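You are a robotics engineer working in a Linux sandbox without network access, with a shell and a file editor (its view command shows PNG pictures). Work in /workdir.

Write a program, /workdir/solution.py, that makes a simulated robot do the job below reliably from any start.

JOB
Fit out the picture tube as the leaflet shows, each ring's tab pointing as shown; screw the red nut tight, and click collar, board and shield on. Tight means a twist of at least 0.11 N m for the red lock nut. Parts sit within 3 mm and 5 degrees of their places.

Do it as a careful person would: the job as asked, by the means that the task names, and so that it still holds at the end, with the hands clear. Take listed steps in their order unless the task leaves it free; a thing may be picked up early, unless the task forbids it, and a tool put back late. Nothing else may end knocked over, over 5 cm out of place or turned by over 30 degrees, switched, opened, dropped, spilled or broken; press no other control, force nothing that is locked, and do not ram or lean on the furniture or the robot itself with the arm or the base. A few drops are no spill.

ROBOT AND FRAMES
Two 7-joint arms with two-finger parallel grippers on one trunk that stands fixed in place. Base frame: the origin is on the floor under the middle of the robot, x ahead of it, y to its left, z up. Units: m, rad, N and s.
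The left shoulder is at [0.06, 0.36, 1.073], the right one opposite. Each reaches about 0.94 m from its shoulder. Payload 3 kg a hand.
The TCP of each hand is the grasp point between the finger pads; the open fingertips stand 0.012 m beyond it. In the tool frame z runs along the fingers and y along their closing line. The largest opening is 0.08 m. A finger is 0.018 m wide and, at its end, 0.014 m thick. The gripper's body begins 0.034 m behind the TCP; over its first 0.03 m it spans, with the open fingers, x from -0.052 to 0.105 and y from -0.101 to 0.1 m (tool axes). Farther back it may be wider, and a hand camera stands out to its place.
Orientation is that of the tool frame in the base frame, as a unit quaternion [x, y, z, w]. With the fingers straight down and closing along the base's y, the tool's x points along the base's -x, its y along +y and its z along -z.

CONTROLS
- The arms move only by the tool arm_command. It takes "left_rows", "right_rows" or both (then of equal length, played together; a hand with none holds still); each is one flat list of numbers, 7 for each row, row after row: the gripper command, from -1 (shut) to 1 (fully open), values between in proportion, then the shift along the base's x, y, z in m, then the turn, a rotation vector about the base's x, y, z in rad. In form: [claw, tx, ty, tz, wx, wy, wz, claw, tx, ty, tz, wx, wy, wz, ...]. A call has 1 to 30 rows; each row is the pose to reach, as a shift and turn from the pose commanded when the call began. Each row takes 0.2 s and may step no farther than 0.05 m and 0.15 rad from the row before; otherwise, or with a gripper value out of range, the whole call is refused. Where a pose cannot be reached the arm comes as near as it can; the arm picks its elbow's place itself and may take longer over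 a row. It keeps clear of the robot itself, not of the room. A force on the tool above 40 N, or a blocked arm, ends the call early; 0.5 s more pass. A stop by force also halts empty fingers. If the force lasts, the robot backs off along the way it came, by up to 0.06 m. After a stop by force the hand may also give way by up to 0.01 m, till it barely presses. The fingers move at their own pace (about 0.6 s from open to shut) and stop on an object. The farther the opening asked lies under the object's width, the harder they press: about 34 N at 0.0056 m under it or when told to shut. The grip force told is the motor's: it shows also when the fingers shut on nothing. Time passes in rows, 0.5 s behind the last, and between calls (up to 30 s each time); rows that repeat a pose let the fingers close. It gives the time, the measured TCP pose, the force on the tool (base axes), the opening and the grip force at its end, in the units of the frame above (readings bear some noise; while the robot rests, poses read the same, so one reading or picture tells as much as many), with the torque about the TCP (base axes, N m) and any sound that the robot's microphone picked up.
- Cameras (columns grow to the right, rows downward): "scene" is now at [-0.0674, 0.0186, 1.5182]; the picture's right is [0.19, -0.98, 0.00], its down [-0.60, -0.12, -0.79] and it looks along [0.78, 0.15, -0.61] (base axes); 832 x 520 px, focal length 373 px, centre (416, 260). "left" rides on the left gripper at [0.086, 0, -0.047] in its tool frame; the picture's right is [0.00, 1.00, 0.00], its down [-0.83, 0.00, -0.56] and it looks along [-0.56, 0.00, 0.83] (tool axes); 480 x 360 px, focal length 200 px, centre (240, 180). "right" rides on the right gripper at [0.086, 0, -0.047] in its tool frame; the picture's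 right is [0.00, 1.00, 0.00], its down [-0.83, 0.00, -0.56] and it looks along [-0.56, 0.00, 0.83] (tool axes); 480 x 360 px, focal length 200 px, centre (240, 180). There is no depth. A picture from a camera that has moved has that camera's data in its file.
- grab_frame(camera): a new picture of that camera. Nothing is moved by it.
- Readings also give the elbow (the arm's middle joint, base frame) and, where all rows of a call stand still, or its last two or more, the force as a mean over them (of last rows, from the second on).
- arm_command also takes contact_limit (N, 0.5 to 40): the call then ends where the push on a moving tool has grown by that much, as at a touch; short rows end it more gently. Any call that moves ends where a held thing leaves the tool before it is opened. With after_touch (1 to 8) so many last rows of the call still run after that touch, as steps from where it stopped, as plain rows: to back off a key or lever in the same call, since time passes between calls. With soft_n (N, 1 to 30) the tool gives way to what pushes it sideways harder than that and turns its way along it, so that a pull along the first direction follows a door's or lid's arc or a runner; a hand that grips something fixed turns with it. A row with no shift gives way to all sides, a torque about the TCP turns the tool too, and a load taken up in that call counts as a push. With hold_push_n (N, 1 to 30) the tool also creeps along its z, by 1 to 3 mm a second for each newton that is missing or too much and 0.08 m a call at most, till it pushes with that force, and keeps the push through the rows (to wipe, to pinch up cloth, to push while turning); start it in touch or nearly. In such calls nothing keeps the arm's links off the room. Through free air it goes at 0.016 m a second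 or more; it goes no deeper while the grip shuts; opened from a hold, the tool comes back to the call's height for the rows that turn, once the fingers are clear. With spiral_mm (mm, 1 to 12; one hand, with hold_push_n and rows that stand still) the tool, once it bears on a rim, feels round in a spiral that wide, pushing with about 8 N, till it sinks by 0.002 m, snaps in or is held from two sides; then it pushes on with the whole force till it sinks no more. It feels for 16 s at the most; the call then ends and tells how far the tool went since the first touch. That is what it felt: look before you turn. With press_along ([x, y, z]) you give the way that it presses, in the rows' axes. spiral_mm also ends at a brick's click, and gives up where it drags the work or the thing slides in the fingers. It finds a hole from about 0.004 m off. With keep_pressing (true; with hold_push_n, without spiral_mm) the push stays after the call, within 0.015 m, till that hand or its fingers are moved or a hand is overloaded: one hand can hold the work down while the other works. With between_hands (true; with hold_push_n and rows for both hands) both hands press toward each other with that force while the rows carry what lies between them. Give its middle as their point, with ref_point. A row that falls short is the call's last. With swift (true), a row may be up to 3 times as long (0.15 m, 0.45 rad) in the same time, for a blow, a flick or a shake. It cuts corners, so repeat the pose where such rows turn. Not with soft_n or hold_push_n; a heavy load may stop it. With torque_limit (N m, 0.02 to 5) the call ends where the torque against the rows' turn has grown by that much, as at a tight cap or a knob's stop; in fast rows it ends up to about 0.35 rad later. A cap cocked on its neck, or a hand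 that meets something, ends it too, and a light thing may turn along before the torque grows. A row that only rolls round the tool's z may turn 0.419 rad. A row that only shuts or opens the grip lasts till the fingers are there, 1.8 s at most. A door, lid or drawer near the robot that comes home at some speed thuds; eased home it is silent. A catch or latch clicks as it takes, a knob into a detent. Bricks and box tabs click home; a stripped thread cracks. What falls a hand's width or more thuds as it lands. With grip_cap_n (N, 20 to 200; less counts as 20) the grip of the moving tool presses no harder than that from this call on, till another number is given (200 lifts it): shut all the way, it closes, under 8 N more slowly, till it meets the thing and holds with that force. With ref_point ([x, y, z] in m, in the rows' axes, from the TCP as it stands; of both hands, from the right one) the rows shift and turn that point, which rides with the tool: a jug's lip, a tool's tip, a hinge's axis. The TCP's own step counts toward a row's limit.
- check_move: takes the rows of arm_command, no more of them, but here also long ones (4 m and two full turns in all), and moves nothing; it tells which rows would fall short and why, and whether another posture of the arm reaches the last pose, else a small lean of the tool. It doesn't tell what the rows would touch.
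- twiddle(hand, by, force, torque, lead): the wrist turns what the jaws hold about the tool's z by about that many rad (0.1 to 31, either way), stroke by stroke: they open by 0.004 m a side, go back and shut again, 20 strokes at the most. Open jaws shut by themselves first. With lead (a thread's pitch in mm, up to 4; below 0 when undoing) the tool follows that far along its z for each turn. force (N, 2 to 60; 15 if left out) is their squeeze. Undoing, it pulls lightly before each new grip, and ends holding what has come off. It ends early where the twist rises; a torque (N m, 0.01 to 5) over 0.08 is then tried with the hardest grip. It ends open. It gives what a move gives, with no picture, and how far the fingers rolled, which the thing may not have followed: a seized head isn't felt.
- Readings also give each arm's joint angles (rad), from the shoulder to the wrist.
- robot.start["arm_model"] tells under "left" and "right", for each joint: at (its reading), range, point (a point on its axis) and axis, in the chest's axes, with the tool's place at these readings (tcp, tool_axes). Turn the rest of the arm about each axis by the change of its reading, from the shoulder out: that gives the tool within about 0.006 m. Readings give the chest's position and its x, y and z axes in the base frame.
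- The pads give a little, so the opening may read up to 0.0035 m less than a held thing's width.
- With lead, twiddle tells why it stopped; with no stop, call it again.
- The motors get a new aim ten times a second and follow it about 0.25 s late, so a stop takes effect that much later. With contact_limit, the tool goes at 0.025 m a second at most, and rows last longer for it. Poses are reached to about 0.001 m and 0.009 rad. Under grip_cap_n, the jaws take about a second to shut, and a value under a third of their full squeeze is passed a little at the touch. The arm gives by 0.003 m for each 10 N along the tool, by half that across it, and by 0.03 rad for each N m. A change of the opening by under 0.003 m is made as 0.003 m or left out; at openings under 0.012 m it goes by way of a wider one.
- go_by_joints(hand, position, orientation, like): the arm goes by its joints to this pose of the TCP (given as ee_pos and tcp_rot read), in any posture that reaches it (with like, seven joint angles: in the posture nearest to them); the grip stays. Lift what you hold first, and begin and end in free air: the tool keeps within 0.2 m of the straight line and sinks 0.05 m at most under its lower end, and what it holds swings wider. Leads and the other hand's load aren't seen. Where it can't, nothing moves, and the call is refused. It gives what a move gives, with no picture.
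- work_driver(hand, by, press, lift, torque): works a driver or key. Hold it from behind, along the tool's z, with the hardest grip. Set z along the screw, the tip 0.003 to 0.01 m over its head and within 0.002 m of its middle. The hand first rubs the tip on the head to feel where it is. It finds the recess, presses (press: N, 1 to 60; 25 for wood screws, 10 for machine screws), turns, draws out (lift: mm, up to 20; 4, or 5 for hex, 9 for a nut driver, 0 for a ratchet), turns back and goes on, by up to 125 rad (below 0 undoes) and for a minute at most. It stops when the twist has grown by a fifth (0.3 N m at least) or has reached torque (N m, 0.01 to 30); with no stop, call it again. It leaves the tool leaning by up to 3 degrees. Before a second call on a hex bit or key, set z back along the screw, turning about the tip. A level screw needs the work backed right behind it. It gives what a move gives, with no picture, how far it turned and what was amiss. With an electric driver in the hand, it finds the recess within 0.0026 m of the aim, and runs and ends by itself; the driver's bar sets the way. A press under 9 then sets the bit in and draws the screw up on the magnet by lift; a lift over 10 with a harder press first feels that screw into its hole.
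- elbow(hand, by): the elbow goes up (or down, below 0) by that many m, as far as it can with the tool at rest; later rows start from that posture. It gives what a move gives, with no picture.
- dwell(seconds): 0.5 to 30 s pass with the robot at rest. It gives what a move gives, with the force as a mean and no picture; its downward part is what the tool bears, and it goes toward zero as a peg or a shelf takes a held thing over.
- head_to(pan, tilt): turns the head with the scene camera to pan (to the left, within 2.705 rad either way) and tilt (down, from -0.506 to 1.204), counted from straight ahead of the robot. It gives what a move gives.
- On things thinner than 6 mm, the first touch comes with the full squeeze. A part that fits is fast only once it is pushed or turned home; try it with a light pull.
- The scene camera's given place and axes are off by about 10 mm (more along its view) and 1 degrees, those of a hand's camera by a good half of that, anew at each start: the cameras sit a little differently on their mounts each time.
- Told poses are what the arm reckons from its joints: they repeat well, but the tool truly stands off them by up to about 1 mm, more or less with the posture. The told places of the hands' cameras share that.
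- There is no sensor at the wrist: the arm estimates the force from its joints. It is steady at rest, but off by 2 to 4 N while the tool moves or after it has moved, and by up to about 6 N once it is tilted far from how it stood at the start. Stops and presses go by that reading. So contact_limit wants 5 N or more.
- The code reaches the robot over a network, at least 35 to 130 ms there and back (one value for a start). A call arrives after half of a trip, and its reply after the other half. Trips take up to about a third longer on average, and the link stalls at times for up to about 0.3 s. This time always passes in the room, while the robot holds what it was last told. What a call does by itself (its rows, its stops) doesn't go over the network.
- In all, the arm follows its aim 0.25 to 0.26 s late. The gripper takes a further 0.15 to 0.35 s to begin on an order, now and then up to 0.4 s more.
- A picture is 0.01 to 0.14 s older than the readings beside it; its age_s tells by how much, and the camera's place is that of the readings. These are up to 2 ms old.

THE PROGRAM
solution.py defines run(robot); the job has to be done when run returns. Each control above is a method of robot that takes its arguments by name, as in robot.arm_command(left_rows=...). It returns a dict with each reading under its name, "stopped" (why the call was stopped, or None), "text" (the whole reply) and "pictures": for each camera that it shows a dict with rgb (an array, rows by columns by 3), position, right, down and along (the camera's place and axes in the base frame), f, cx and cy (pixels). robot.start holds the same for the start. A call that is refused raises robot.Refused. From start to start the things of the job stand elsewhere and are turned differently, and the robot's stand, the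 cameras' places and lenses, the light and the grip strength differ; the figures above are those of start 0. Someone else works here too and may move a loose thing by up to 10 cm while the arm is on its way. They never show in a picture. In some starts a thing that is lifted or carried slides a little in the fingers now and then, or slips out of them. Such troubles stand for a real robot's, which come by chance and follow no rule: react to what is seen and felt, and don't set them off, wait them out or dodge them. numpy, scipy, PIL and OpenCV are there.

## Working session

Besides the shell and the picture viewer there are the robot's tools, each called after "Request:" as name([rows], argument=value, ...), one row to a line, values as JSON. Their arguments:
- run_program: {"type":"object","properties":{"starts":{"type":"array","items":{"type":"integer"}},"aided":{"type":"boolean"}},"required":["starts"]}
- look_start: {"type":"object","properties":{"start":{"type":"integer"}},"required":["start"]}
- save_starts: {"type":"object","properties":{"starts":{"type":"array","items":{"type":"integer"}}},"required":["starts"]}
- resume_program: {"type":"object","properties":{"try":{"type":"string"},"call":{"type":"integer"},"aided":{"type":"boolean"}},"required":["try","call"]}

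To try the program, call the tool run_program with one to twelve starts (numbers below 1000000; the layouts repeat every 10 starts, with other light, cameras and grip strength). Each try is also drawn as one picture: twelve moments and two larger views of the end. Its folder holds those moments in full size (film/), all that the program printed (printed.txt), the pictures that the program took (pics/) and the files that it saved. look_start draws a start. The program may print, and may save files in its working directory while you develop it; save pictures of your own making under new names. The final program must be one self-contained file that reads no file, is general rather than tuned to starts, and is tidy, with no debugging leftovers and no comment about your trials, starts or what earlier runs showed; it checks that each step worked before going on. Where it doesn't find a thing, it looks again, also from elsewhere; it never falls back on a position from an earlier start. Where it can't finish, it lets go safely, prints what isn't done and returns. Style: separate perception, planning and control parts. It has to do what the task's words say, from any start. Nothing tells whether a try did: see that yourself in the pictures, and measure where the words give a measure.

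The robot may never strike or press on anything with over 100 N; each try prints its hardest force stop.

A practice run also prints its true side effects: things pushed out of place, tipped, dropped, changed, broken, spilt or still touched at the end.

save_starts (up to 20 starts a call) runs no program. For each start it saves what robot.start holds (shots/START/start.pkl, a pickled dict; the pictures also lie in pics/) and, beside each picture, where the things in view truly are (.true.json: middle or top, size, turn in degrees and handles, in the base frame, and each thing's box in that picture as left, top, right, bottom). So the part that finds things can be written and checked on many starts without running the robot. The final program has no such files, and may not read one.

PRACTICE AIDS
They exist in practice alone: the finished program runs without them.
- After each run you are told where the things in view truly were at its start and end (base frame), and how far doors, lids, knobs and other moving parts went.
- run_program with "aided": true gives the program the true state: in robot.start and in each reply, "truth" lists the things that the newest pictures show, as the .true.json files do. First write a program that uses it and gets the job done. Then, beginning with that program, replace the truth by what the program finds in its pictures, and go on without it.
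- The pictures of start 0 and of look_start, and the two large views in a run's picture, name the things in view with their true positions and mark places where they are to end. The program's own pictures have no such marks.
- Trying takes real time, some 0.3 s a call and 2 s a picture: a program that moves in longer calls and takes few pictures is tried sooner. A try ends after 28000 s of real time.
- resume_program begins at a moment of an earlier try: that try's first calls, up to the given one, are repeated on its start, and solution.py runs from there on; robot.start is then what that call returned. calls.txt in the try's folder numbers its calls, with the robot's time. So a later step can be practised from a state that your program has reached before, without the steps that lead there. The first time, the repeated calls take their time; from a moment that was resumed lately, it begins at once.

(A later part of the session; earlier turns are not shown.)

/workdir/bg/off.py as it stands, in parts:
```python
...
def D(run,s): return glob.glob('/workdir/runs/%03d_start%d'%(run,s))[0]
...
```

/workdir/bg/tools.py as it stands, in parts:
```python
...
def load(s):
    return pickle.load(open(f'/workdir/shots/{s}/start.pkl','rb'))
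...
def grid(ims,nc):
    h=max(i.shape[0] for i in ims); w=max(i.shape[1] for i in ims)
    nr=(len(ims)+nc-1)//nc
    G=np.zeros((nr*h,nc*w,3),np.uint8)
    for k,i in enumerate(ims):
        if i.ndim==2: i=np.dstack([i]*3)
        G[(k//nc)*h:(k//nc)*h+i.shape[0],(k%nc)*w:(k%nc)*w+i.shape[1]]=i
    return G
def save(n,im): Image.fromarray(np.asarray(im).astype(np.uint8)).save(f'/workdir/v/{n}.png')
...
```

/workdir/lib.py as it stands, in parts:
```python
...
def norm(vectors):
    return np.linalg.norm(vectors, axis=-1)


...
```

```bash
cd /workdir && cat src/34_search.py; cat mkdrop.sh drop.py
```

```text
PLAIN = 1.15  # the merit of a fit that leaves no doubt


class Area:
    """A level rectangle: the pose of its middle and half its sizes along x and y."""

    def __init__(self, frame, half):
        self.frame, self.half = frame, np.asarray(half, float)

    @property
    def level(self):
        return self.frame[2, 3]

    def inset(self, points):
        """How far inside the rectangle's edges points lie, as seen from above."""
        return (self.half - np.abs(apply(inverse(self.frame), points)[..., :2])).min(-1)

    def around(self, point, reach):
        return Area(placed_at(self.frame, np.r_[point[:2], self.level]), (reach, reach))


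class TopView:
    """Views merged into pictures of an area from straight above, at any height over it."""

    def __init__(self, views, area, cell):
        self.views, self.cell, self.layers = views, cell, {}
        self.corner = area.frame @ pose((*-area.half, 0))
        self.size = tuple(np.ceil(2 * area.half / cell).astype(int) + 1)

    def place(self, column, row):
        return apply(self.corner, self.cell * np.stack([column, row, 0 * row], -1))

    def warp(self, view, image, height):
        """A view's image as it falls on the level at `height`."""
        grid = self.corner @ [[self.cell, 0, 0], [0, self.cell, 0], [0, 0, height], [0, 0, 1]]
        lens = np.array([[view.focal, 0, view.centre[0]], [0, view.focal, view.centre[1]], [0, 0, 1]])
        matrix = lens @ (inverse(view.camera) @ grid)[:3]
        depth = matrix[2, 0] * np.arange(self.size[0]) + matrix[2, 1] * np.arange(self.size[1])[:, None] + matrix[2, 2]
        warped = cv2.warpPerspective(image, matrix, self.size, flags=cv2.INTER_LINEAR | cv2.WARP_INVERSE_MAP)
        return warped * (depth > 0.03)

    def layer(self, colour, height):
        """The match with a colour at that height; nearer and steeper views count for more."""
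        step = round(height / (4 * MM))
        if (colour, step) not in self.layers:
            total, weights = 0, 1e-9
            for view in self.views:
                weight = view.steepness ** 6 / np.float32(view.eye[2] - self.corner[2, 3]) ** 4
                total = total + self.warp(view, view.colour(colour) * weight, step * 4 * MM)
                weights = weights + self.warp(view, weight, step * 4 * MM)
            self.layers[colour, step] = np.float32(total / weights)
        return self.layers[colour, step]

    def candidates(self, kind, lifts):
        """Yields upright poses for a part at one of the `lifts` with their scores, best first."""
        margin = int(np.ceil((1.06 * kind.radius + 5 * MM) / self.cell)) + 1
        ticks = np.arange(-margin, margin + 0.1, 0.5) * self.cell
        rays = unit(np.dstack([*np.meshgrid(ticks, ticks), np.full((len(ticks),) * 2, -20.0)]))
        samples = colour_samples(kind, np.eye(4), 20 * UP, rays, ticks[1] - ticks[0])
        yaws = spread(0, kind.period, min(15 * DEG, 2.5 * self.cell / kind.radius))
        best, choice = np.full(self.size[::-1], -9.0, np.float32), np.zeros(self.size[::-1], int)
        options = list(itertools.product(lifts, yaws))
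        for number, (lift, yaw) in enumerate(options):
            score = np.zeros_like(best)
            for colour, (points, weights) in samples.items():
                points = apply(upright(UP * lift, yaw), points)
                cells = np.round(points[:, :2] / self.cell).astype(int).clip(-margin, margin) + margin
                bands = np.round((points[:, 2] - lift) / (4 * self.cell))
                for band in np.unique(bands):
                    kernel, mine = np.zeros((2 * margin + 1,) * 2, np.float32), bands == band
                    np.add.at(kernel, (cells[mine, 1], cells[mine, 0]), weights[mine])
                    score += cv2.filter2D(self.layer(colour, points[mine, 2].mean()), -1, kernel)
            choice[score > best] = number
            best = np.maximum(best, score)
        while best.max() > 0.1:
            row, column = np.unravel_index(best.argmax(), best.shape)
            lift, yaw = options[choice[row, column]]
            yield self.corner @ upright((column * self.cell, row * self.cell, lift), yaw), best[row, column]
            cv2.circle(best, (int(column), int(row)), int(0.8 * kind.radius / self.cell), -9.0, -1)


def amid_wood(views, points):
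    """Which points have wood round them in the views that show them."""
    wood, seen = 0, 0
    for view in views:
        pixels, mask = view.project(points)[0], np.float32(view.steepness > 0.3)
        wood = wood + sample(cv2.blur(view.colour("table") * mask, (41, 41)), pixels)
        seen = seen + sample(cv2.blur(mask, (41, 41)), pixels)
    return wood > 0.2 * seen


def brink(values):
    """The level near the top of many values at which they thin out most sharply."""
    levels = np.quantile(values, 0.995) + np.arange(-140, 11) * MM
    offsets = (levels[:, None] - values[values > levels[0] - 0.03]) / (5 * MM)
    return levels[(offsets * np.exp(-offsets ** 2 / 2)).sum(1).argmax()]


def find_table(views, points):
    """The table top: the wooden rectangle on the level where most feature points lie, or None."""
    heights = np.sort(points[amid_wood(views, points), 2])
    if len(heights) < 8:
        return None
    counts = np.searchsorted(heights, heights + 0.025) - np.arange(len(heights))
    level = heights[counts.argmax() + counts.max() // 5]
    top = TopView(views, Area(pose((0.7, 0, level)), (0.7, 1.1)), 5 * MM)
    wood = ndimage.binary_opening(top.layer("table", 0) > 0.6, np.ones((3, 3)))
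    labels, count = ndimage.label(ndimage.binary_dilation(wood, iterations=6))
    if not count:
        return None
    wood &= labels == np.bincount(labels[labels > 0]).argmax()
    cells, rim = (top.place(*np.nonzero(mask)[::-1]) for mask in (wood, wood & ~ndimage.binary_erosion(wood)))

    def straightness(frame):
        offsets = (rim @ frame[:3, :2] + 3) / top.cell
        return sum((ndimage.gaussian_filter1d(np.bincount(np.int32(row * 4)) * 1.0, 4) ** 2).sum() for row in offsets.T)
    yaw = yaw_of(max((upright(UP * level, yaw) for yaw in np.arange(0, 90, 0.5) * DEG), key=straightness))
    boxes = []
    for frame in (upright(UP * level, yaw), upright(UP * level, yaw - np.pi / 2)):
        low, high = np.transpose([(-brink(-offsets), brink(offsets)) for offsets in (cells @ frame[:3, :2]).T])
        boxes.append(Area(frame @ pose((*(low + high) / 2, 0)), (high - low) / 2))
    table = min(boxes, key=lambda box: box.half[0])
    return Area(shifted(table.frame, grain_height(views, table) * UP), table.half)


def grain_height(views, area):
    """The height over an area at which the wood's grain agrees best between the views."""
    top, heights = TopView(views, area, 2.5 * MM), np.arange(-14, 8.1, 2) * MM
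    grains = []
    for view in views:
        grey = np.log(view.smooth.sum(2) + 0.05)
        wood = cv2.erode(np.float32(view.colour("table") > 0.5) * view.steepness, np.ones((9, 9)))
        grains.append(np.clip(grey - cv2.GaussianBlur(grey, (0, 0), 3), -0.04, 0.04) * wood)
    agreement = []
    for height in heights:
        layers = np.array([top.warp(view, grain, height) for view, grain in zip(views, grains)])
        together, apart = (cv2.resize(sums, (5, 11), interpolation=cv2.INTER_AREA).ravel()
                           for sums in (layers.sum(0) ** 2, (layers ** 2).sum(0)))
        agreement.append(together / (apart + 1e-5))
    agreement = np.array(agreement).T
    best = agreement[:, 1:-1].argmax(1)
    before, peak, after = (agreement[np.arange(len(best)), best + k] for k in range(3))
    sharpness = 2 * peak - before - after
    levels = heights[best + 1] + (after - before) / np.maximum(sharpness, 1e-6) * MM
    clear = (peak > np.maximum(before, after)) & (sharpness >= np.median(sharpness))
    return np.quantile(levels[clear], 0.3) if clear.any() else 0.0


def best_views(views, point, count):
    """The views that show a point from nearest by."""
    def distance(view):
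        pixel, depth = view.project(point)
        shown = depth > 0.03 and np.abs(pixel - view.centre).max() < 400 and sample(view.steepness, pixel) > 0
        return norm(point - view.eye) if shown else np.inf
    return [view for view in sorted(views, key=distance)[:count] if np.isfinite(distance(view))]


def turned_to_mark(kind, frame, views, others):
    """A ring's or the yoke's pose, turned so that its front lies where its tab or terminal shows.

    If no view shows that mark, the front is put on the side that is seen least.
    """
    bearings = np.arange(72) * 5 * DEG
    outward = heading(bearings)
    if kind is YOKE:
        colour, points, normals = "tan", 26.5 * MM * outward + 28 * MM * UP, outward
    else:
        colour, points, normals = kind.shape[0].colour, 30 * MM * outward + kind.height * UP, UP
    points, normals = apply(frame, points), normals @ frame[:3, :3].T
    shown, weights = np.full(72, 0.3), np.ones(72)
    for view in views:
        pixels, depth = view.project(points)
        rays = unit(points - view.eye)
        weight = (np.maximum(-(rays * normals).sum(1) - 0.15, 0) / depth) ** 2 * (sample(view.steepness, pixels) > 0)
        weight *= cast(others, view.eye, rays)[0] > norm(points - view.eye)
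        shown, weights = shown + weight * sample(view.colour(colour), pixels), weights + weight
    evidence = ndimage.gaussian_filter1d(shown / weights, 3 if kind is YOKE else 1.5, mode="wrap")
    return frame @ upright((0, 0, 0), bearings[evidence.argmax()])


def measure(kind, views, guess, slack, others=(), turned=False):
    """Fits a loose thing that lies within about `slack` of a guess, level or leaning.

    `turned` says that the guess may be turned quite wrongly.
    """
    turn, lean = np.clip(2 * slack / kind.radius, 2 * DEG, 15 * DEG), min(10 * DEG, 6 * MM / kind.radius)
    fits = []
    for yaw in (0.0, *kind.mistakes) if turned else (0.0,):
        start = guess @ upright((0, 0, 0), yaw)
        fits.append(Fit(kind, views, upright(start[:3, 3], yaw_of(start)),
                        [slack, slack, min(slack, 4 * MM), 0.2 * DEG, 0.2 * DEG, turn], others=others))
        if kind.name != TUBE.name and kind not in STANDS:
            fits.append(Fit(kind, views, start, [slack, slack, slack, lean, lean, turn], others=others))
            fits[-1].merit -= 0.06
    fit = max(fits, key=lambda fit: fit.merit)
    if turned and kind in (YOKE, *RINGS):
        guess = turned_to_mark(kind, fit.frame, views, others)
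        lean = 3 * DEG if tilt_of(guess) > 1 * DEG else 0.2 * DEG
        fit = Fit(kind, views, guess, [2 * MM] * 3 + [lean, lean, min(turn, 5 * DEG)], others=others, search=False)
    return fit


def steeply_leaning(fit, level):
    """A poor fit of a small part, or else a plain one in which the part leans steeply on something."""
    start = upright(np.r_[fit.frame[:2, 3], level + 0.014], yaw_of(fit.frame))
    fits = [measure(fit.kind, fit.views, nudged(start, np.r_[0, 0, 0, 42 * DEG * heading(bearing * DEG)]), 5 * MM,
                    fit.others, turned=True) for bearing in range(0, 360, 45)]
    return max([fit, *(other for other in fits if other.merit > PLAIN)], key=lambda fit: fit.merit)


def search(kind, views, area, others=(), taken=(), count=1):
    """The `count` best fits of a kind of part in an area, away from the `taken` bodies."""
    cell = max(2 * MM, round(kind.radius / 20, 3))
    small = kind.height < 10 * MM and kind is not COIL
    lifts = (4 * MM, 16 * MM) if small else (0.0,)
    fits, scores = [], []
    for frame, score in TopView(views, area, cell).candidates(kind, lifts):
        if any((body.distance(apply(frame, kind.skin)) < -2 * MM).mean() > 0.4 * small or
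               norm(body.frame[:3, 3] - frame[:3, 3]) < 15 * MM for body in taken):
            continue
        enough = len(scores) >= count and (score < 0.6 * scores[count - 1] or len(scores) >= count + 3)
        if enough and (kind not in STANDS or len(scores) > 15 or any(fit.good for fit in fits)):
            break
        scores.append(score)
        near = best_views(views, frame[:3, 3], 4)
        if near:
            fits.append(measure(kind, near, frame, max(4 * MM, cell), others, turned=True))
    if small and sum(fit.merit > PLAIN for fit in fits) < count:
        fits[:3] = [fit if fit.merit > PLAIN else steeply_leaning(fit, area.level) for fit in fits[:3]]
    return sorted((fit for fit in fits if fit.good), key=lambda fit: -fit.merit)[:count]


def silhouettes(view, bodies):
    """1 where a view shows one of the bodies, or nearly."""
    mask = np.zeros_like(view.steepness)
    for body in bodies:
        for solid in body.kind.shape:
            pixels, depth = view.project(apply(body.frame, solid.edges(UP, 8 * MM)[0]))
            if depth.min() > 0.03:
                hull = cv2.convexHull(np.int32(pixels))
                cv2.fillConvexPoly(mask, hull, 1)
                cv2.polylines(mask, [hull], True, 1, 5)
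    return mask


def find_leaflet(views, points, table, bodies):
    """The leaflet as a sloping slab through the feature points over the table, or None."""
    points = points[(points[:, 2] > table.level + 0.02) & (table.inset(points) > 0)]
    if len(points) < 15:
        return None
    triples = points[np.random.default_rng(0).integers(len(points), size=(600, 3))]
    normals = unit(np.cross(triples[:, 1] - triples[:, 0], triples[:, 2] - triples[:, 0]))
    on = np.abs(np.einsum("tpi,ti->tp", points - triples[:, :1], normals)) < 4 * MM
    on &= (np.abs(np.abs(normals[:, 2]) - 0.55) < 0.35)[:, None]
    points = points[on[on.sum(1).argmax()]]
    if len(points) < 15:
        return None
    normal = np.linalg.svd(points - points.mean(0), full_matrices=False)[2][2]
    normal, along = normal * np.sign(normal[2]), unit(np.cross(UP, normal * np.sign(normal[2])))
    frame = np.eye(4)
    frame[:3] = np.c_[along, np.cross(normal, along), normal, points.mean(0)]
    frame = frame @ pose((0, (table.level - frame[2, 3]) / frame[2, 1], 0))
    sideways = np.arange(-100, 101) * 4 * MM
    grid = apply(frame, np.dstack(np.meshgrid(sideways, np.arange(0.01, 0.12, 0.01), 0)))
    paper, weights = 0, 0.1
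    for view in views:
        pixels = view.project(grid)[0]
        weight = sample(view.steepness * (1 - silhouettes(view, bodies)), pixels)
        paper, weights = paper + (weight * (1 - sample(view.colour("wood"), pixels))).sum(0), weights + weight.sum(0)
    runs = ndimage.label((paper / weights > 0.6) & (table.inset(grid[0]) > 0))[0]
    if not runs.any():
        return None
    ends = sideways[runs == np.bincount(runs[runs > 0]).argmax()][[0, -1]] / MM
    return Body(Kind("leaflet", [Box(None, ends, (0, 320), (-200, 2))]), frame)


class Clutter:
    """Whatever else stands on the table, as a grid of distances to it.

    Space counts as free where two views look through it at bare wood or at a known body.
    Tall things are taken to overhang at the top.
    """

    CELL = 8 * MM

    def __init__(self, views, table, bodies):
        top = TopView(views, table, self.CELL)
        levels, free = np.arange(0, 0.28, self.CELL), 0
        for view in views:
            wood = cv2.morphologyEx(cv2.medianBlur(view.colour("wood"), 3), cv2.MORPH_OPEN, np.ones((5, 5)))
            clear = np.maximum(wood > 0.5, silhouettes(view, bodies)) * view.open
            free += np.array([top.warp(view, clear, level) > 0.7 for level in levels])
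        heights = self.CELL * (np.cumsum(free >= 2, 0) == 0).sum(0)
        heights *= table.inset(top.place(*np.meshgrid(*map(np.arange, top.size)))) > 0.025
        heights *= ndimage.binary_opening(heights > 0, np.ones((2, 2)))
        tall = ndimage.binary_opening(heights > 0.14, np.ones((2, 2)))
        overhang = (ndimage.distance_transform_edt(~tall) * self.CELL < 0.045) & tall.any()
        solid = (levels[:, None, None] < heights) | (overhang & (levels > 0.14)[:, None, None])
        solid[0, -1, -1] = True
        self.corner, self.grid = top.corner, (ndimage.distance_transform_edt(~solid) - 1) * self.CELL

    def distance(self, points):
        cells = apply(inverse(self.corner), points)[:, ::-1] / self.CELL
        inside = np.clip(cells, 0, np.subtract(self.grid.shape, 1))
        near, beyond = ndimage.map_coordinates(self.grid, inside.T, order=1), norm(cells - inside) * self.CELL
        return np.where(beyond > 0, np.hypot(np.maximum(near, 0), beyond), near)


#!/bin/bash
cd /workdir && ./build.sh && cat lib.py dbg.py drop.py > solution.py && echo "$1" >> solution.py && python3 -c "import solution"


# ---- drop test (practice only) ----
_rng = np.random.default_rng()
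class _T: armed = None; done = set(); p = 0.6; kinds = None; last = 11
_travel = Arm.travel
def _tr(self, tools):
    part = self.load
    if _T.armed is not None and part is _T.armed and len(tools) > 4:
        _T.armed = None; _T.done.add(id(part)); k = int(_rng.integers(1, len(tools)))
        rows = []
        for i, t in enumerate(tools[:k + 3]):
            rows += [-1.0 if i < k else float(min((self.gap + 0.008) / 0.04 - 1, 1)), *map(float, step_between(self.aim, t))]
        try: self.link.call('arm_command', **{self.hand + '_rows': rows})
        except Failed as e: _log('NOTE no drop', e); return _travel(self, tools)
        self.aim, self.opening, self.parked = self.tool, 0, False
        part.frame, part.lost, self.load = self.tool @ self.grip, True, None
        self.set_fingers(0)
        _log('NOTE DROPPED', part.kind.name, 'row %d/%d' % (k, len(tools)), np.round(tools[k][:3, 3] * 1000), 'rel tube', np.round(apply(inverse(_D.job.scene.tube.frame), tools[k][:3, 3]) * 1000))
        raise Failed('the %s was dropped' % part.kind.name)
    return _travel(self, tools)
Arm.travel = _tr
_lu = Job.line_up
def _l(self, arm, turn):
    part = arm.load
    if id(part) not in _T.done:
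        _T.done.add(id(part))
        if _rng.random() < _T.p and (not _T.kinds or part.kind.name in _T.kinds): _T.armed = part
    return _lu(self, arm, turn)
Job.line_up = _l
def _jr(self):
    self.survey(); self.gauge_tube(); sc = self.scene
    board = sc.parts[10]
    for i, part in enumerate(sc.parts[:_T.last + 1]):
        self.link.fast = False
        trouble = self.persist(self.attempt, part, 5)
        if trouble:
            print('GAVE UP', part.kind.name, trouble); _log('NOTE GAVE UP', part.kind.name, trouble)
            if part.kind in (YOKE, BOARD): return
            sc.loose.remove(part)
            if 2 <= i <= 7:
                for q in sc.parts[i + 1:9]: q.seat = raised(q.seat, -4.2 * MM)
            continue
        sc.mount(part)
        if part.kind in (COIL, YOKE) and _T.last > 9: self.persist(self.lay_ready, board, 2)
Job.run = _jr
```

```bash
cd /workdir && grep -h "NOTE DROPPED \(yoke\|board\|shield\|coil\)\|NOTE GAVE" runs/03[12]_start*/log.txt -H | cut -c6-150; echo; grep -B1 -H "FAILED the .* slipped" runs/0*/log.txt | grep -v FAILED | cut -c6-150
```

```text
031_start1/log.txt: 392 c217 NOTE GAVE UP spacer the spacer is out of reach
031_start11/log.txt: 103 c54     NOTE DROPPED coil row 12/13 [ 649.  145. 1142.] rel tube [ 75.  55. 282.]
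031_start11/log.txt: 296 c164 NOTE GAVE UP spacer the spacer is out of reach
031_start11/log.txt: 445 c251 NOTE GAVE UP green ring the green ring was not found
031_start11/log.txt: 556 c315 NOTE GAVE UP yellow ring the yellow ring is out of reach
031_start11/log.txt: 642 c360 NOTE GAVE UP spacer the spacer is out of reach
031_start11/log.txt:1007 c511 NOTE GAVE UP nut the tube was not found
031_start11/log.txt:1158 c579 NOTE GAVE UP collar the tube was not found
031_start11/log.txt:1288 c647 NOTE GAVE UP board the tube was not found
031_start15/log.txt: 106 c54     NOTE DROPPED coil row 1/17 [750. 461. 995.] rel tube [-333.   20.  135.]
031_start15/log.txt: 558 c309 NOTE GAVE UP spacer the left arm did not get through (stopped in row 4 (left hand): the force on the tool passed it
031_start15/log.txt: 714 c375 NOTE GAVE UP yellow ring the tube was not found
031_start15/log.txt: 869 c443 NOTE GAVE UP spacer the tube was not found
031_start15/log.txt:1047 c509 NOTE GAVE UP nut the tube was not found
031_start15/log.txt:1204 c577 NOTE GAVE UP collar the tube was not found
031_start15/log.txt:1351 c643 NOTE GAVE UP board the tube was not found
031_start16/log.txt: 141 c73     NOTE DROPPED coil row 6/22 [ 725.  325. 1190.] rel tube [ -91. -168.  330.]
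031_start16/log.txt: 385 c208 NOTE GAVE UP spacer the spacer is out of reach
031_start16/log.txt: 499 c271 NOTE GAVE UP green ring the green ring is out of reach
031_start16/log.txt: 720 c396 NOTE GAVE UP spacer the tube does not show where it stood
031_start16/log.txt: 983 c549 NOTE GAVE UP yellow ring the yellow ring is not in its place
031_start16/log.txt:1282 c706 NOTE GAVE UP spacer the spacer is not in its place
031_start16/log.txt:1564 c820 NOTE GAVE UP nut the nut slipped out of the fingers
031_start16/log.txt:1682 c886 NOTE GAVE UP collar the tube was not found
031_start16/log.txt:1805 c952 NOTE GAVE UP board the tube was not found
031_start5/log.txt: 182 c93     NOTE DROPPED yoke row 4/14 [ 672.  402. 1156.] rel tube [-265.  -51.  296.]
031_start5/log.txt: 446 c234 NOTE GAVE UP spacer the spacer is out of reach
031_start5/log.txt: 659 c348 NOTE GAVE UP spacer the spacer is out of reach
031_start5/log.txt:1270 c586 NOTE GAVE UP nut the nut is not in its place
031_start5/log.txt:1395 c658    NOTE DROPPED board row 13/16 [ 705.  168. 1130.] rel tube [-37.   7. 270.]
031_start5/log.txt:1493 c710    NOTE DROPPED shield row 18/33 [ 695.  -61. 1122.] rel tube [191.  22. 262.]
031_start5/log.txt:1754 c862 NOTE GAVE UP shield the shield is out of reach
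031_start6/log.txt: 218 c120    NOTE DROPPED yoke row 15/18 [ 653.  172. 1190.] rel tube [ -3. -22. 330.]
031_start6/log.txt: 366 c197 NOTE GAVE UP yoke the yoke was not found
031_start7/log.txt: 112 c58     NOTE DROPPED coil row 6/13 [ 654.  -84. 1131.] rel tube [ 142. -167.  271.]
031_start7/log.txt: 188 c102    NOTE DROPPED yoke row 1/44 [ 801. -229. 1062.] rel tube [ -63. -187.  202.]
031_start7/log.txt: 508 c236 NOTE GAVE UP spacer the spacer is out of reach
031_start7/log.txt: 742 c383 NOTE GAVE UP yellow ring the yellow ring is out of reach
031_start7/log.txt: 831 c437 NOTE GAVE UP spacer the fingers did not close on the spacer
031_start7/log.txt:1072 c520 NOTE GAVE UP nut the right arm did not get through (stopped in row 4 (right hand): the force on the tool passed its 
031_start7/log.txt:1229 c593 NOTE GAVE UP collar the tube was not found
031_start7/log.txt:1386 c666 NOTE GAVE UP board the tube was not found
031_start9/log.txt:  98 c52     NOTE DROPPED coil row 8/13 [ 617.  249. 1134.] rel tube [109. -80. 275.]
031_start9/log.txt: 209 c118    NOTE DROPPED yoke row 13/21 [ 749.  252. 1189.] rel tube [-22. -87. 330.]
031_start9/log.txt: 582 c327 NOTE GAVE UP spacer the fingers met something on the way to the spacer
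031_start9/log.txt: 777 c433 NOTE GAVE UP spacer the fingers met something on the way to the spacer
031_start9/log.txt:1153 c528 NOTE GAVE UP nut the nut is not in its place
031_start9/log.txt:1254 c588    NOTE DROPPED shield row 14/18 [ 712.  100. 1143.] rel tube [  9.  68. 284.]
031_start9/log.txt:1384 c663 NOTE GAVE UP shield the shield was not found
032_start0/log.txt:1160 c590 NOTE GAVE UP nut the nut was not found
032_start0/log.txt:1427 c738 NOTE GAVE UP collar the collar does not click
032_start3/log.txt:1098 c523 NOTE GAVE UP collar the fingers did not close on the collar
032_start4/log.txt: 650 c358 NOTE GAVE UP purple ring the purple ring was not found
032_start9/log.txt: 355 c200 NOTE GAVE UP purple ring the purple ring was not found
032_start9/log.txt:1143 c571 NOTE GAVE UP collar the fingers did not close on the collar

022_start27/log.txt- 126 c68      r arm_com {} [815.4, -438.6, 1060.9] F [-0.3, -3.2, -0.9] gap 0.0 J3 0.119 ['stopped in row 5 (right hand): the

023_start33/log.txt- 238 c128      l arm_com {} [779.9, 258.9, 1093.0] F [-1.3, -1.0, -0.9] gap 0.0 J3 0.414 ['heard: thud', 'stopped in row 4 (l

023_start34/log.txt- 570 c316      r arm_com {} [711.9, -23.6, 1130.3] F [0.5, -0.5, -0.4] gap 0.0061 J3 0.396 ['heard: thud', 'stopped in row 11

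023_start34/log.txt- 754 c372      r arm_com {} [681.9, -45.1, 1130.5] F [0.6, -1.5, -0.9] gap 0.0 J3 0.176 ['heard: thud', 'stopped in row 10 (r

025_start40/log.txt- 344 c185      l arm_com {} [692.6, 162.8, 1097.3] F [1.3, -0.2, -0.4] gap 0.0 J3 -0.091 ['heard: thud', 'stops so far: 1, th

030_start56/log.txt- 529 c298      r arm_com {} [729.9, -236.5, 1000.1] F [-0.8, -1.3, -0.3] gap 0.0 J3 0.201 ['stopped in row 3 (right hand): th

031_start15/log.txt- 381 c206      l arm_com {} [706.8, 303.1, 1073.2] F [-0.7, -0.4, 0.8] gap 0.0 J3 0.319 ['heard: thud', 'stopped in row 18 (l

031_start16/log.txt-1562 c819      l arm_com {} [636.1, 209.3, 1115.9] F [0.8, 0.7, 0.8] gap 0.0 J3 0.105 ['stopped in row 5 (left hand): the hel

031_start7/log.txt- 230 c125     r arm_com {} [801.3, -227.5, 951.5] F [2.8, 0.5, -0.3] gap 0.0 J3 0.016 ['stopped in row 4 (right hand): the hel

032_start0/log.txt- 300 c164      l arm_com {} [660.6, 109.6, 1130.7] F [-0.1, -0.5, 1.1] gap 0.01 J3 0.052 ['heard: thud', 'stopped in row 10 (l

032_start4/log.txt- 523 c284      l arm_com {} [671.6, 164.8, 1100.7] F [1.4, -0.9, -0.6] gap 0.0 J3 0.237 ['stopped in row 30 (left hand): the h

034_start75/log.txt- 557 c212      r arm_com {} [688.2, -114.4, 1130.7] F [0.5, -0.1, 0.0] gap 0.0 J3 -0.024 ['heard: thud', 'stopped in row 10 (

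034_start79/log.txt- 558 c225      l arm_com {} [672.7, -155.6, 1127.9] F [1.2, 0.4, -1.0] gap 0.0 J3 -0.065 ['heard: thud', 'stopped in row 6 (l

034_start79/log.txt- 616 c253      l arm_com {} [719.5, 162.9, 1105.6] F [-1.3, 1.2, 0.4] gap 0.0 J3 -0.407 ['heard: thud, thud', 'stopped in row

035_start88/log.txt- 825 c403      l arm_com {} [629.0, 358.4, 1030.2] F [0.6, 0.3, -1.2] gap 0.0 J3 -0.164 ['stopped in row 4 (left hand): the h

036_start92/log.txt- 213 c122      l arm_com {} [723.2, 397.4, 1074.4] F [-3.3, 0.1, -1.6] gap 0.0 J3 -0.187 ['stopped in row 3 (left hand): the 
```

```bash
cd /workdir && cat src/10_geometry.py; cat src/32_fit.py
```

```text
# ======================================================================================
# Geometry
# ======================================================================================

def pose(position=(0, 0, 0), turn=(0, 0, 0)):
    """The pose at `position`, turned by the rotation vector `turn`."""
    result = np.eye(4)
    result[:3, :3] = cv2.Rodrigues(np.array(turn, float))[0]
    result[:3, 3] = position
    return result


def upright(position, yaw=0.0):
    return pose(position, UP * yaw)


def shifted(frame, shift):
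    result = frame.copy()
    result[..., :3, 3] += shift
    return result


def raised(frame, height):
    return shifted(frame, np.multiply.outer(height, UP))


def placed_at(frame, position):
    return shifted(frame, position - frame[:3, 3])


def nudged(frame, step):
    """`frame` shifted by step[:3] and turned about its origin by step[3:], in outer axes."""
    return placed_at(pose(turn=step[3:]) @ frame, frame[:3, 3] + step[:3])


def step_between(start, end):
    """The step for which nudged(start, step) is `end`."""
    turn = Rotation.from_matrix(end[:3, :3] @ start[:3, :3].T).as_rotvec()
    return np.r_[end[:3, 3] - start[:3, 3], turn]


def close(first, second, distance, angle):
    step = step_between(first, second)
    return norm(step[:3]) < distance and norm(step[3:]) < angle


def inverse(frame):
    return np.linalg.inv(frame)


def apply(frame, points):
    return points @ frame[:3, :3].T + frame[:3, 3]


def norm(vectors):
    return np.linalg.norm(vectors, axis=-1)


def unit(vectors):
    return vectors / np.maximum(norm(vectors), 1e-12)[..., None]


def heading(bearing):
    """The level unit vector with that bearing."""
    return np.stack([np.cos(bearing), np.sin(bearing), 0 * bearing], -1)


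def wrap(angle, period=2 * np.pi):
    return (angle + period / 2) % period - period / 2


def yaw_of(frame):
    return np.arctan2(frame[1, 0] - frame[0, 1], frame[0, 0] + frame[1, 1])


def tilt_of(frame):
    return np.arccos(np.clip(frame[2, 2], -1, 1))


def tool_pose(position, yaw=0.0, lean=(0.0, 0.0)):
    """A hand that points down with its camera toward -x, leant about x and y, then turned by `yaw`."""
    return upright(position, yaw) @ pose(turn=(*lean, 0)) @ pose(turn=(0, np.pi, 0))


def yaw_and_lean(tool):
    """The arguments with which tool_pose gives the orientation of `tool`."""
    hand = tool @ pose(turn=(0, np.pi, 0))
    yaw = yaw_of(hand)
    return yaw, Rotation.from_matrix((upright((0, 0, 0), -yaw) @ hand)[:3, :3]).as_rotvec()[:2]


def spread(low, high, spacing):
    """The middles of equal pieces, about `spacing` long, of the range from low to high."""
    count = max(1, int(round((high - low) / spacing)))
    return low + (np.arange(count) + 0.5) * (high - low) / count


class Box:
    """A block with the given x, y and z ranges in mm, turned by `yaw` about the z axis."""

    def __init__(self, colour, x, y, z, yaw=0.0, sharp=True):
        self.colour, self.sharp = colour, sharp
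        self.low, self.high = np.array([x, y, z], float).T * MM
        self.axes = upright((0, 0, 0), yaw)[:3, :3]

    def distance(self, points):
        points = points @ self.axes
        beyond = np.maximum(self.low - points, points - self.high)
        return norm(np.maximum(beyond, 0)) + np.minimum(beyond.max(-1), 0)

    def hit(self, origins, rays):
        """How far each ray goes till it meets the solid (infinite where it misses)."""
        origins, rays = origins @ self.axes, rays @ self.axes + 1e-12
        first, second = (self.low - origins) / rays, (self.high - origins) / rays
        enter, leave = np.minimum(first, second).max(-1), np.maximum(first, second).min(-1)
        return np.where((enter < leave) & (enter > 0), enter, np.inf)

    def edges(self, eye, spacing):
        """Points and directions of the lines that may show as edges from `eye`."""
        points, directions = [], []
        for axis in range(3):
            others = [a for a in range(3) if a != axis]
            along = spread(self.low[axis], self.high[axis], spacing)
            for corner in itertools.product(*[(self.low[a], self.high[a]) for a in others]):
                line = np.empty((len(along), 3))
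                line[:, axis], line[:, others] = along, corner
                points.append(line)
                directions.append(np.tile(np.eye(3)[axis], (len(along), 1)))
        return np.concatenate(points) @ self.axes.T, np.concatenate(directions) @ self.axes.T


class Cone:
    """An upright cylinder or cut cone, maybe with a bore; sizes in mm."""

    def __init__(self, colour, radius, z, bore=0.0, at=(0, 0), sharp=True):
        self.colour, self.sharp = colour, sharp
        self.radii, self.heights = np.broadcast_to(radius, 2) * MM, np.array(z) * MM
        self.bore, self.middle = bore * MM, np.array([*at, 0]) * MM
        self.slope = np.diff(self.radii)[0] / np.diff(self.heights)[0]

    def _radius(self, z):
        return self.radii[0] + self.slope * (z - self.heights[0])

    def distance(self, points):
        points = points - self.middle
        radial, z = norm(points[..., :2]), points[..., 2]
        foot = np.clip(z + (radial - self._radius(z)) * self.slope / (1 + self.slope ** 2), *self.heights)
        side = np.hypot(radial - self._radius(foot), z - foot)
        ends = [np.hypot(np.maximum(radial - r, 0), z - height) for r, height in zip(self.radii, self.heights)]
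        inside = (radial < self._radius(z)) & (self.heights[0] < z) & (z < self.heights[1])
        return np.minimum(side, np.minimum(*ends)) * np.where(inside, -1, 1)

    @staticmethod
    def _within(origins, rays, radius, growth):
        """The stretch of each ray that lies within a radius that grows along it."""
        a = (rays[..., :2] ** 2).sum(-1) - growth ** 2 + 1e-12
        b = (origins[..., :2] * rays[..., :2]).sum(-1) - radius * growth
        c = (origins[..., :2] ** 2).sum(-1) - radius ** 2
        root = np.sqrt(np.maximum(b * b - a * c, 0)) / np.abs(a)
        near, far = -b / a - root, -b / a + root
        return (np.where(a > 0, near, np.where(growth > 0, far, -np.inf)),
                np.where(a > 0, far, np.where(growth > 0, np.inf, near)))

    def hit(self, origins, rays):
        origins, rise = origins - self.middle, rays[..., 2] + 1e-12
        first, second = ((height - origins[..., 2]) / rise for height in self.heights)
        enter, leave = self._within(origins, rays, self._radius(origins[..., 2]), self.slope * rise)
        enter, leave = np.maximum(enter, np.minimum(first, second)), np.minimum(leave, np.maximum(first, second))
        if self.bore:
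            hole, wall = self._within(origins, rays, self.bore, 0.0)
            enter = np.where((hole < enter) & (enter < wall), wall, enter)
        return np.where((enter < leave) & (enter > 0), enter, np.inf)

    def edges(self, eye, spacing):
        points, directions = [], []
        circles = list(zip(self.radii, self.heights)) + [(self.bore, z) for z in self.heights if self.bore]
        for radius, z in circles:
            angles = spread(0, 2 * np.pi, spacing / radius)
            outward = heading(angles)
            points.append(outward * radius + UP * z)
            directions.append(np.cross(UP, outward))
        eye = eye - self.middle
        cosine = self._radius(eye[2]) / max(norm(eye[:2]), 1e-9)
        if abs(cosine) < 1:
            z = spread(*self.heights, spacing)
            for angle in np.arctan2(eye[1], eye[0]) + np.arccos(cosine) * np.array([-1, 1]):
                outward = heading(angle)
                points.append(np.outer(self._radius(z), outward) + np.outer(z, UP))
                directions.append(np.tile(unit(UP + self.slope * outward), (len(z), 1)))
        return np.concatenate(points) + self.middle, np.concatenate(directions)


class Loop:
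    """A level loop of round wire in the shape of a rounded rectangle; sizes in mm."""

    POWER = 5

    def __init__(self, colour, half_sizes, radius):
        self.colour, self.sharp = colour, True
        self.half, self.radius = np.array(half_sizes) * MM, radius * MM

    def _across(self, points):
        """The level offset of points from the wire's middle line, and the way outward."""
        scaled = points[..., :2] / self.half + 1e-9
        size = (np.abs(scaled) ** self.POWER).sum(-1, keepdims=True) ** (1 / self.POWER)
        slope = np.sign(scaled) * np.abs(scaled / size) ** (self.POWER - 1) / self.half
        return (size[..., 0] - 1) / norm(slope), unit(slope)

    def line(self, angles):
        """Points of the middle line at the given bearings, and the wire's direction there."""
        ways = np.c_[np.cos(angles), np.sin(angles)]
        points = ways / (np.abs(ways / self.half) ** self.POWER).sum(1, keepdims=True) ** (1 / self.POWER)
        outward = np.c_[self._across(points)[1], np.zeros(len(ways))]
        return np.c_[points, np.full(len(ways), self.radius)], np.cross(UP, outward)

    def distance(self, points):
        return np.hypot(self._across(points)[0], points[..., 2] - self.radius) - self.radius

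    def hit(self, origins, rays):
        reach = (self.radius - origins[..., 2]) / (rays[..., 2] + 1e-12)
        offset, outward = self._across(origins + reach[..., None] * rays)
        steepness = np.abs(rays[..., 2]) / np.hypot(rays[..., 2], (rays[..., :2] * outward).sum(-1))
        return np.where((np.abs(offset) * steepness < self.radius) & (reach > 0), reach, np.inf)

    def edges(self, eye, spacing):
        points, directions = self.line(spread(0, 2 * np.pi, spacing / self.half.mean()))
        side = unit(np.cross(directions, points - eye)) * self.radius
        return np.r_[points + side, points - side], np.r_[directions, directions]


class Moved:
    """A solid put at another pose."""

    def __init__(self, solid, frame):
        self.colour, self.sharp = solid.colour, solid.sharp
        self.solid, self.frame, self.back = solid, frame, inverse(frame)

    def distance(self, points):
        return self.solid.distance(apply(self.back, points))

    def hit(self, origins, rays):
        return self.solid.hit(apply(self.back, origins), rays @ self.frame[:3, :3])

    def edges(self, eye, spacing):
        points, directions = self.solid.edges(apply(self.back, eye), spacing)
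        return apply(self.frame, points), directions @ self.back[:3, :3]


class Kind:
    """One sort of thing.  Its frame lies at the middle of its underside, with x to its front."""

    def __init__(self, name, shape, period=2 * np.pi, mistakes=()):
        self.name, self.shape = name, shape
        self.period = period  # the turn after which it looks the same; 0 for a round thing
        self.mistakes = mistakes  # turns after which it looks nearly the same
        self.skin = np.concatenate([solid.edges(UP, 6 * MM)[0] for solid in shape])
        self.radius = norm(self.skin[:, :2]).max()
        self.bottom, self.height = self.skin[:, 2].min(), self.skin[:, 2].max()


class Body:
    """A thing of some kind at some pose."""

    def __init__(self, kind, frame):
        self.kind, self.frame = kind, frame

    def distance(self, points, reach=np.inf):
        """The distance of points from the body; beyond `reach`, a lower bound of it."""
        local = apply(inverse(self.frame), points)
        distances = np.max([norm(local[:, :2]) - self.kind.radius, local[:, 2] - self.kind.height,
                            self.kind.bottom - local[:, 2]], 0)
        near = distances < reach
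        if near.any():
            distances[near] = np.min([solid.distance(local[near]) for solid in self.kind.shape], 0)
        return distances


def cast(bodies, eye, rays):
    """How far each ray from `eye` goes, the number of the solid it meets (-1: none), and the solids."""
    reach, index, solids = np.full(len(rays), 1e6), np.full(len(rays), -1), []
    for body in bodies:
        kind, origin, local = body.kind, apply(inverse(body.frame), eye), rays @ body.frame[:3, :3]
        middle, half = (kind.height + kind.bottom) / 2, (kind.height - kind.bottom) / 2
        near = np.flatnonzero(norm(np.cross(local, origin - middle * UP)) < 1.05 * np.hypot(kind.radius, half))
        for number, solid in enumerate(kind.shape if len(near) else ()):
            hits = solid.hit(origin, local[near])
            first = hits < reach[near]
            reach[near[first]], index[near[first]] = hits[first], len(solids) + number
        solids += kind.shape
    return reach, index, solids


def colour_samples(kind, frame, eye, rays, cell, others=()):
    """What a grid of rays would show of a part, as {colour: (points, weights)}.

    The points are in the part's frame.  Those of a colour weigh positive, those just beside
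    it negative, so that a perfect match sums to 1.  `cell` is the grid's pitch at the part.
    """
    reach, index, solids = cast([Body(kind, frame), *others], eye, rays.reshape(-1, 3))
    reach, index = reach.reshape(rays.shape[:2]), index.reshape(rays.shape[:2])
    own = (index >= 0) & (index < len(kind.shape))
    names = [solid.colour for solid in solids] + ["nothing"]
    found = {}
    for colour in sorted({solid.colour for solid in kind.shape} - {None}):
        inside = own & np.array([name == colour for name in names])[index]
        if inside.sum() < 4:
            continue
        gap, nearest = ndimage.distance_transform_edt(~inside, return_indices=True)
        differs = np.array([not alike(name, colour) if name else colour == "hole" for name in names])[index]
        beside = differs & (gap * cell < max(3.5 * MM, 0.06 * kind.radius, 1.5 * cell))
        depth = np.where(own, reach, reach[tuple(nearest)])
        points, weights = [], []
        for cells, sign in ((inside, 1), (beside, -1)):
            chosen = np.flatnonzero(cells)
            chosen = chosen[np.random.default_rng(0).permutation(len(chosen))[:120]]
            points.append(eye + rays.reshape(-1, 3)[chosen] * depth.ravel()[chosen, None])
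            weights.append(np.full(len(chosen), sign * inside.sum() ** 0.33 / max(len(chosen), 20)))
        found[colour] = (apply(inverse(frame), np.concatenate(points)), np.concatenate(weights))
    total = sum(weights[weights > 0].sum() for _, weights in found.values())
    return {colour: (points, weights / total) for colour, (points, weights) in found.items()}


class Template:
    """The colours that a view should show of a part at about a given pose."""

    def __init__(self, kind, frame, view, others=()):
        self.view, self.samples = view, {}
        pixels, depth = view.project(apply(frame, kind.skin))
        scale = view.focal / max(np.median(depth), 0.03)
        low = np.maximum(pixels.min(0) - 5 * MM * scale, 0)
        high = np.minimum(pixels.max(0) + 5 * MM * scale, view.rgb.shape[1::-1])
        inside = ((pixels >= low) & (pixels <= high)).all(1).mean()
        self.size = 0.0
        if (high - low).min() > 4 and inside > 0:
            pitch = max((high - low).max() / 70, 0.7)
            grid = np.dstack(np.meshgrid(*[np.arange(a, b, pitch) for a, b in zip(low, high)]))
            others = [*others, view.body]
            self.samples = colour_samples(kind, frame, view.eye, view.rays(grid), pitch / scale, others)
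            self.size = scale * inside ** 2 * bool(self.samples)

    def scores(self, frames):
        """How well the picture fits the part at each of these poses (1: perfectly)."""
        total = np.zeros(len(frames))
        local = (inverse(self.view.camera) @ frames)[:, :3].astype(np.float32)
        for colour, (points, weights) in self.samples.items():
            seen = np.float32(np.c_[points, np.ones(len(points))]) @ local.transpose(0, 2, 1)
            pixels = seen[..., :2] * (self.view.focal / np.maximum(seen[..., 2:], 1e-3)) + self.view.centre
            total += sample(self.view.colour(colour), pixels) @ weights
        return total


def colour_scores(templates, frames):
    sizes = np.array([template.size for template in templates])
    return sizes @ [template.scores(frames) for template in templates] / max(sizes.sum(), 1e-9)


def visible_edges(kind, frame, view, others):
    """The edges of a part that a view should show: points and directions in the part's
    frame, and the colours on their two sides (None where unknown or the same)."""
    eye = apply(inverse(frame), view.eye)
    spacing = max(2 * norm(eye) / view.focal, kind.radius / 40)
    edges = [(*solid.edges(eye, spacing), number) for number, solid in enumerate(kind.shape) if solid.sharp]
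    points, directions = (np.concatenate([edge[k] for edge in edges]) for k in (0, 1))
    owner = np.concatenate([np.full(len(edge[0]), edge[2]) for edge in edges])
    pixels, across = edge_pixels(view, frame, points, directions)
    keep = ((pixels > 6) & (pixels < np.subtract(view.rgb.shape[1::-1], 7))).all(1)
    points, directions, owner, pixels, across = (a[keep] for a in (points, directions, owner, pixels, across))
    bodies = [Body(kind, frame), *others, view.body]
    rays = view.rays(np.concatenate([pixels + shift * across for shift in (-0.3, 0.3, -3, 3)]))
    reach, index, solids = cast(bodies, view.eye, rays)
    behind, index = reach.reshape(4, -1) - norm(apply(frame, points) - view.eye), index.reshape(4, -1)
    mine = index[:2] == owner
    outline = (mine[0] != mine[1]) & (np.where(mine[0], behind[1], behind[0]) > -1.5 * MM)
    crease = mine.all(0) & (behind[:2].max(0) > -0.6 * MM)
    names = np.array([solid.colour for solid in solids] + [None], object)
    at_hand = (index >= len(solids) - len(view.body.kind.shape)).any(0)
    keep = (outline | crease) & ~at_hand
    sides = names[index[:2, keep]]
    sides[:, [alike(*pair) for pair in sides.T]] = None
    return points[keep], directions[keep], sides


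def edge_pixels(view, frame, points, directions):
    """Where edge points lie in a view, and the unit steps across the edges there."""
    pixels = view.project(apply(frame, points))[0]
    along = unit(view.project(apply(frame, points + 0.1 * MM * directions))[0] - pixels)
    return pixels, np.c_[-along[:, 1], along[:, 0]]


def match_edges(view, pixels, across, sides, slack):
    """How far across each edge the picture's edge lies, and how clear that is (0 to 1)."""
    offsets = np.arange(-2.5 * slack - 2, 2.5 * slack + 2.1, 0.5)
    line = pixels[:, None] + offsets[:, None] * across[:, None]
    colours = sample(view.smooth, line)
    slope = norm(colours[:, 2:] - colours[:, :-2])[:, 1:-1]
    change = np.zeros(line.shape[:2])
    for colour in set(sides.ravel()) - {None}:
        sign = (sides[1] == colour) * 1.0 - (sides[0] == colour)
        change += sign[:, None] * sample(view.colour(colour), line)
    known = (sides != None).any(0)[:, None]  # noqa: E711
    expected = np.where(known, np.clip(0.3 + 1.5 * (change[:, 4:] - change[:, :-4]), 0, 1), 0.5)
    offsets = offsets[2:-2]
    peak = (slope[:, 1:-1] >= slope[:, 2:]) & (slope[:, 1:-1] > slope[:, :-2])
    clear = (slope / (slope + 0.08) * expected)[:, 1:-1] * peak
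    best = (clear * np.exp(-0.5 * (offsets[1:-1] / slack) ** 2)).argmax(1)
    rows = np.arange(len(best))
    before, top, after = (slope[rows, best + k] for k in range(3))
    fine = 0.25 * (before - after) / np.minimum(before - 2 * top + after, -1e-6)
    return offsets[best + 1] + np.clip(fine, -0.25, 0.25), clear[rows, best]


def best_turn(kind, frame, views, others, span):
    """The turn about its axis, within `span`, at which a round part's blocks lie best on the pictures' edges."""
    blocks, body = (Kind(kind.name, [solid for solid in kind.shape if isinstance(solid, sort)]) for sort in (Box, Cone))
    turns = np.arange(-span, span, 0.4 * DEG)
    scores = -(turns / span) ** 2
    for view in views:
        points, directions, _ = visible_edges(blocks, frame, view, [Body(body, frame), *others])
        for number, turn in enumerate(turns if len(points) else ()):
            pixels, across = edge_pixels(view, frame @ upright((0, 0, 0), turn), points, directions)
            steps = np.array([across, across[:, ::-1] * (-1, 1)])
            slope, other_way = norm(sample(view.smooth, pixels + steps) - sample(view.smooth, pixels - steps))
            scores[number] += (np.maximum(slope - other_way, 0) / (slope + 0.08)).sum()
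    return turns[ndimage.gaussian_filter1d(scores, 1).argmax()]


class Fit:
    """Finds the pose of a part in some views, near a guess.

    `doubt` holds the guess's likely error along and about the axes of the pose `pivot` (else
    the base's axes through the part); `others` are bodies that may hide the part.
    Results: frame, score (colours), support (edges), and how far it lies off the guess (surprise).
    """

    def __init__(self, kind, views, guess, doubt, pivot=None, others=(), search=True):
        self.kind, self.views, self.guess, self.others = kind, views, guess, list(others)
        pivot = pose(guess[:3, 3]) if pivot is None else pivot
        self.basis = np.kron(np.eye(2), pivot[:3, :3]) * doubt
        self.basis[:3, 3:] = np.cross(self.basis[3:, 3:].T, guess[:3, 3] - pivot[:3, 3]).T
        self.frame, self.support = guess, 0.0
        coloured = any(solid.colour for solid in kind.shape)
        if search and coloured:
            self._search()
        for slack in (2.0, 1.2, 0.8):
            self._snap(slack)
            if kind is YOKE and slack == 2.0:
                self._turn()
        self.score = colour_scores(self._templates(), self.frame[None])[0] if coloured else 0.5
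        self.surprise = norm(np.linalg.solve(self.basis, step_between(self.guess, self.frame)))
        self.merit = self.score + self.support
        self.good = self.score > 0.2 and self.support > 0.5

    def _templates(self):
        return [Template(self.kind, self.frame, view, self.others) for view in self.views]

    def _search(self):
        """A narrowing random search for the pose at which the colours fit best."""
        random, middle, width = np.random.default_rng(0), np.zeros(6), np.full(6, 1.2)
        for round_number in range(6):
            if round_number % 3 == 0:
                templates = self._templates()
            tries = middle + width * np.r_[np.zeros((1, 6)), random.normal(size=(250, 6))]
            steps = tries @ self.basis.T
            frames = np.tile(self.guess, (len(steps), 1, 1))
            frames[:, :3, :3] = Rotation.from_rotvec(steps[:, 3:]).as_matrix() @ self.guess[:3, :3]
            frames[:, :3, 3] += steps[:, :3]
            order = np.argsort(0.004 * (tries ** 2).sum(1) - colour_scores(templates, frames))
            middle, width = tries[order[0]], 0.45 * width + 0.3 * tries[order[:12]].std(0)
            self.frame = frames[order[0]]

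    def _turn(self):
        """Finds the turn of a part that shows it only by a few small blocks."""
        turn = upright((0, 0, 0), best_turn(self.kind, self.frame, self.views, self.others, 15 * DEG))
        self.frame = self.frame @ turn
        self.guess = self.guess @ upright((0, 0, 0), yaw_of(inverse(self.guess) @ self.frame))

    def _snap(self, slack):
        """Gauss-Newton steps that lay the part's edges on those in the pictures."""
        edges = [(view, *visible_edges(self.kind, self.frame, view, self.others)) for view in self.views]
        edges = [edge for edge in edges if len(edge[1]) > 8]
        prior = np.linalg.inv(self.basis @ self.basis.T)
        for _ in range(4 if edges else 0):
            system, pull, agree = prior.copy(), prior @ step_between(self.frame, self.guess), []
            for view, points, directions, sides in edges:
                pixels, across = edge_pixels(view, self.frame, points, directions)
                miss, clear = match_edges(view, pixels, across, sides, slack)
                world = apply(self.frame, points)
                scale = view.focal / view.project(world)[1]
                slope = np.c_[across, -(across * (pixels - view.centre)).sum(1) / view.focal]
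                slope = slope @ view.camera[:3, :3].T * scale[:, None]
                slope = np.c_[slope, np.cross(world - self.frame[:3, 3], slope)]
                weight = clear / (1 + (miss / (0.6 * slack)) ** 2) ** 2 * min(1, 150 / len(miss)) / 0.7 ** 2
                system += slope.T @ (slope * weight[:, None])
                pull += slope.T @ (weight * miss)
                agree.append((clear > 0.15) & (np.abs(miss) < np.maximum(1, 0.6 * MM * scale)))
            self.frame = nudged(self.frame, np.linalg.solve(system, pull))
            self.support = np.concatenate(agree).mean()
```

```bash
cd /workdir && cat > x.py <<'EOF'
from off import *
import glob
ims=[]
for s,name in ((6,'deflection yoke'),(5,'tin shield'),(9,'tin shield')):
    d=D(31,s); fs=sorted(glob.glob(d+'/v[0-9]*.pkl'))
    if not fs: print(s,'no views', os.listdir(d) if 0 else ''); continue
    best=[]
    for f in fs[-14:]:
        p,h,tool,gap,truth=pickle.load(open(f,'rb'))
        for t in truth or []:
            if t['name']==name: best.append((norm(np.array(t['centre'])-p['position']),f,t,p))
    if not best: print(s,'not in view'); continue
    best.sort(key=lambda b:b[0]); print(s,best[0][1],{k:v for k,v in best[0][2].items() if k in('centre','tilt','yaw','size')})
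    ims+= [b[3]['rgb'] for b in best[:2]]
if ims: save('a',grid(ims,3))
EOF
python3 x.py; ls runs/031_start6 | head -20; du -sh runs; df -h /workdir | tail -1
```

```text
6 /workdir/runs/031_start6/v061.pkl {'centre': [0.622, 0.407, 0.888], 'size': [0.085, 0.086, 0.082], 'yaw': 44.0, 'tilt': 113}
5 /workdir/runs/031_start5/v221.pkl {'centre': [0.838, -0.161, 0.879], 'size': [0.038, 0.028, 0.014], 'yaw': -2.0, 'tilt': 125}
9 /workdir/runs/031_start9/v159.pkl {'centre': [0.84, -0.057, 0.88], 'size': [0.038, 0.028, 0.014], 'yaw': -180.0, 'tilt': 121}
calls.txt
confirm029.pkl
confirm033.pkl
confirm040.pkl
film
film.png
find_things016.pkl
find_things024.pkl
find_things046.pkl
find_things054.pkl
find_things062.pkl
find_things070.pkl
fitted_pose036.pkl
fitted_pose037.pkl
fitted_pose038.pkl
fitted_pose042.pkl
fitted_pose043.pkl
fitted_pose044.pkl
held_pose030.pkl
held_pose031.pkl
8.3G	runs
/dev/vda        252G  9.9G   72G  13% /
```

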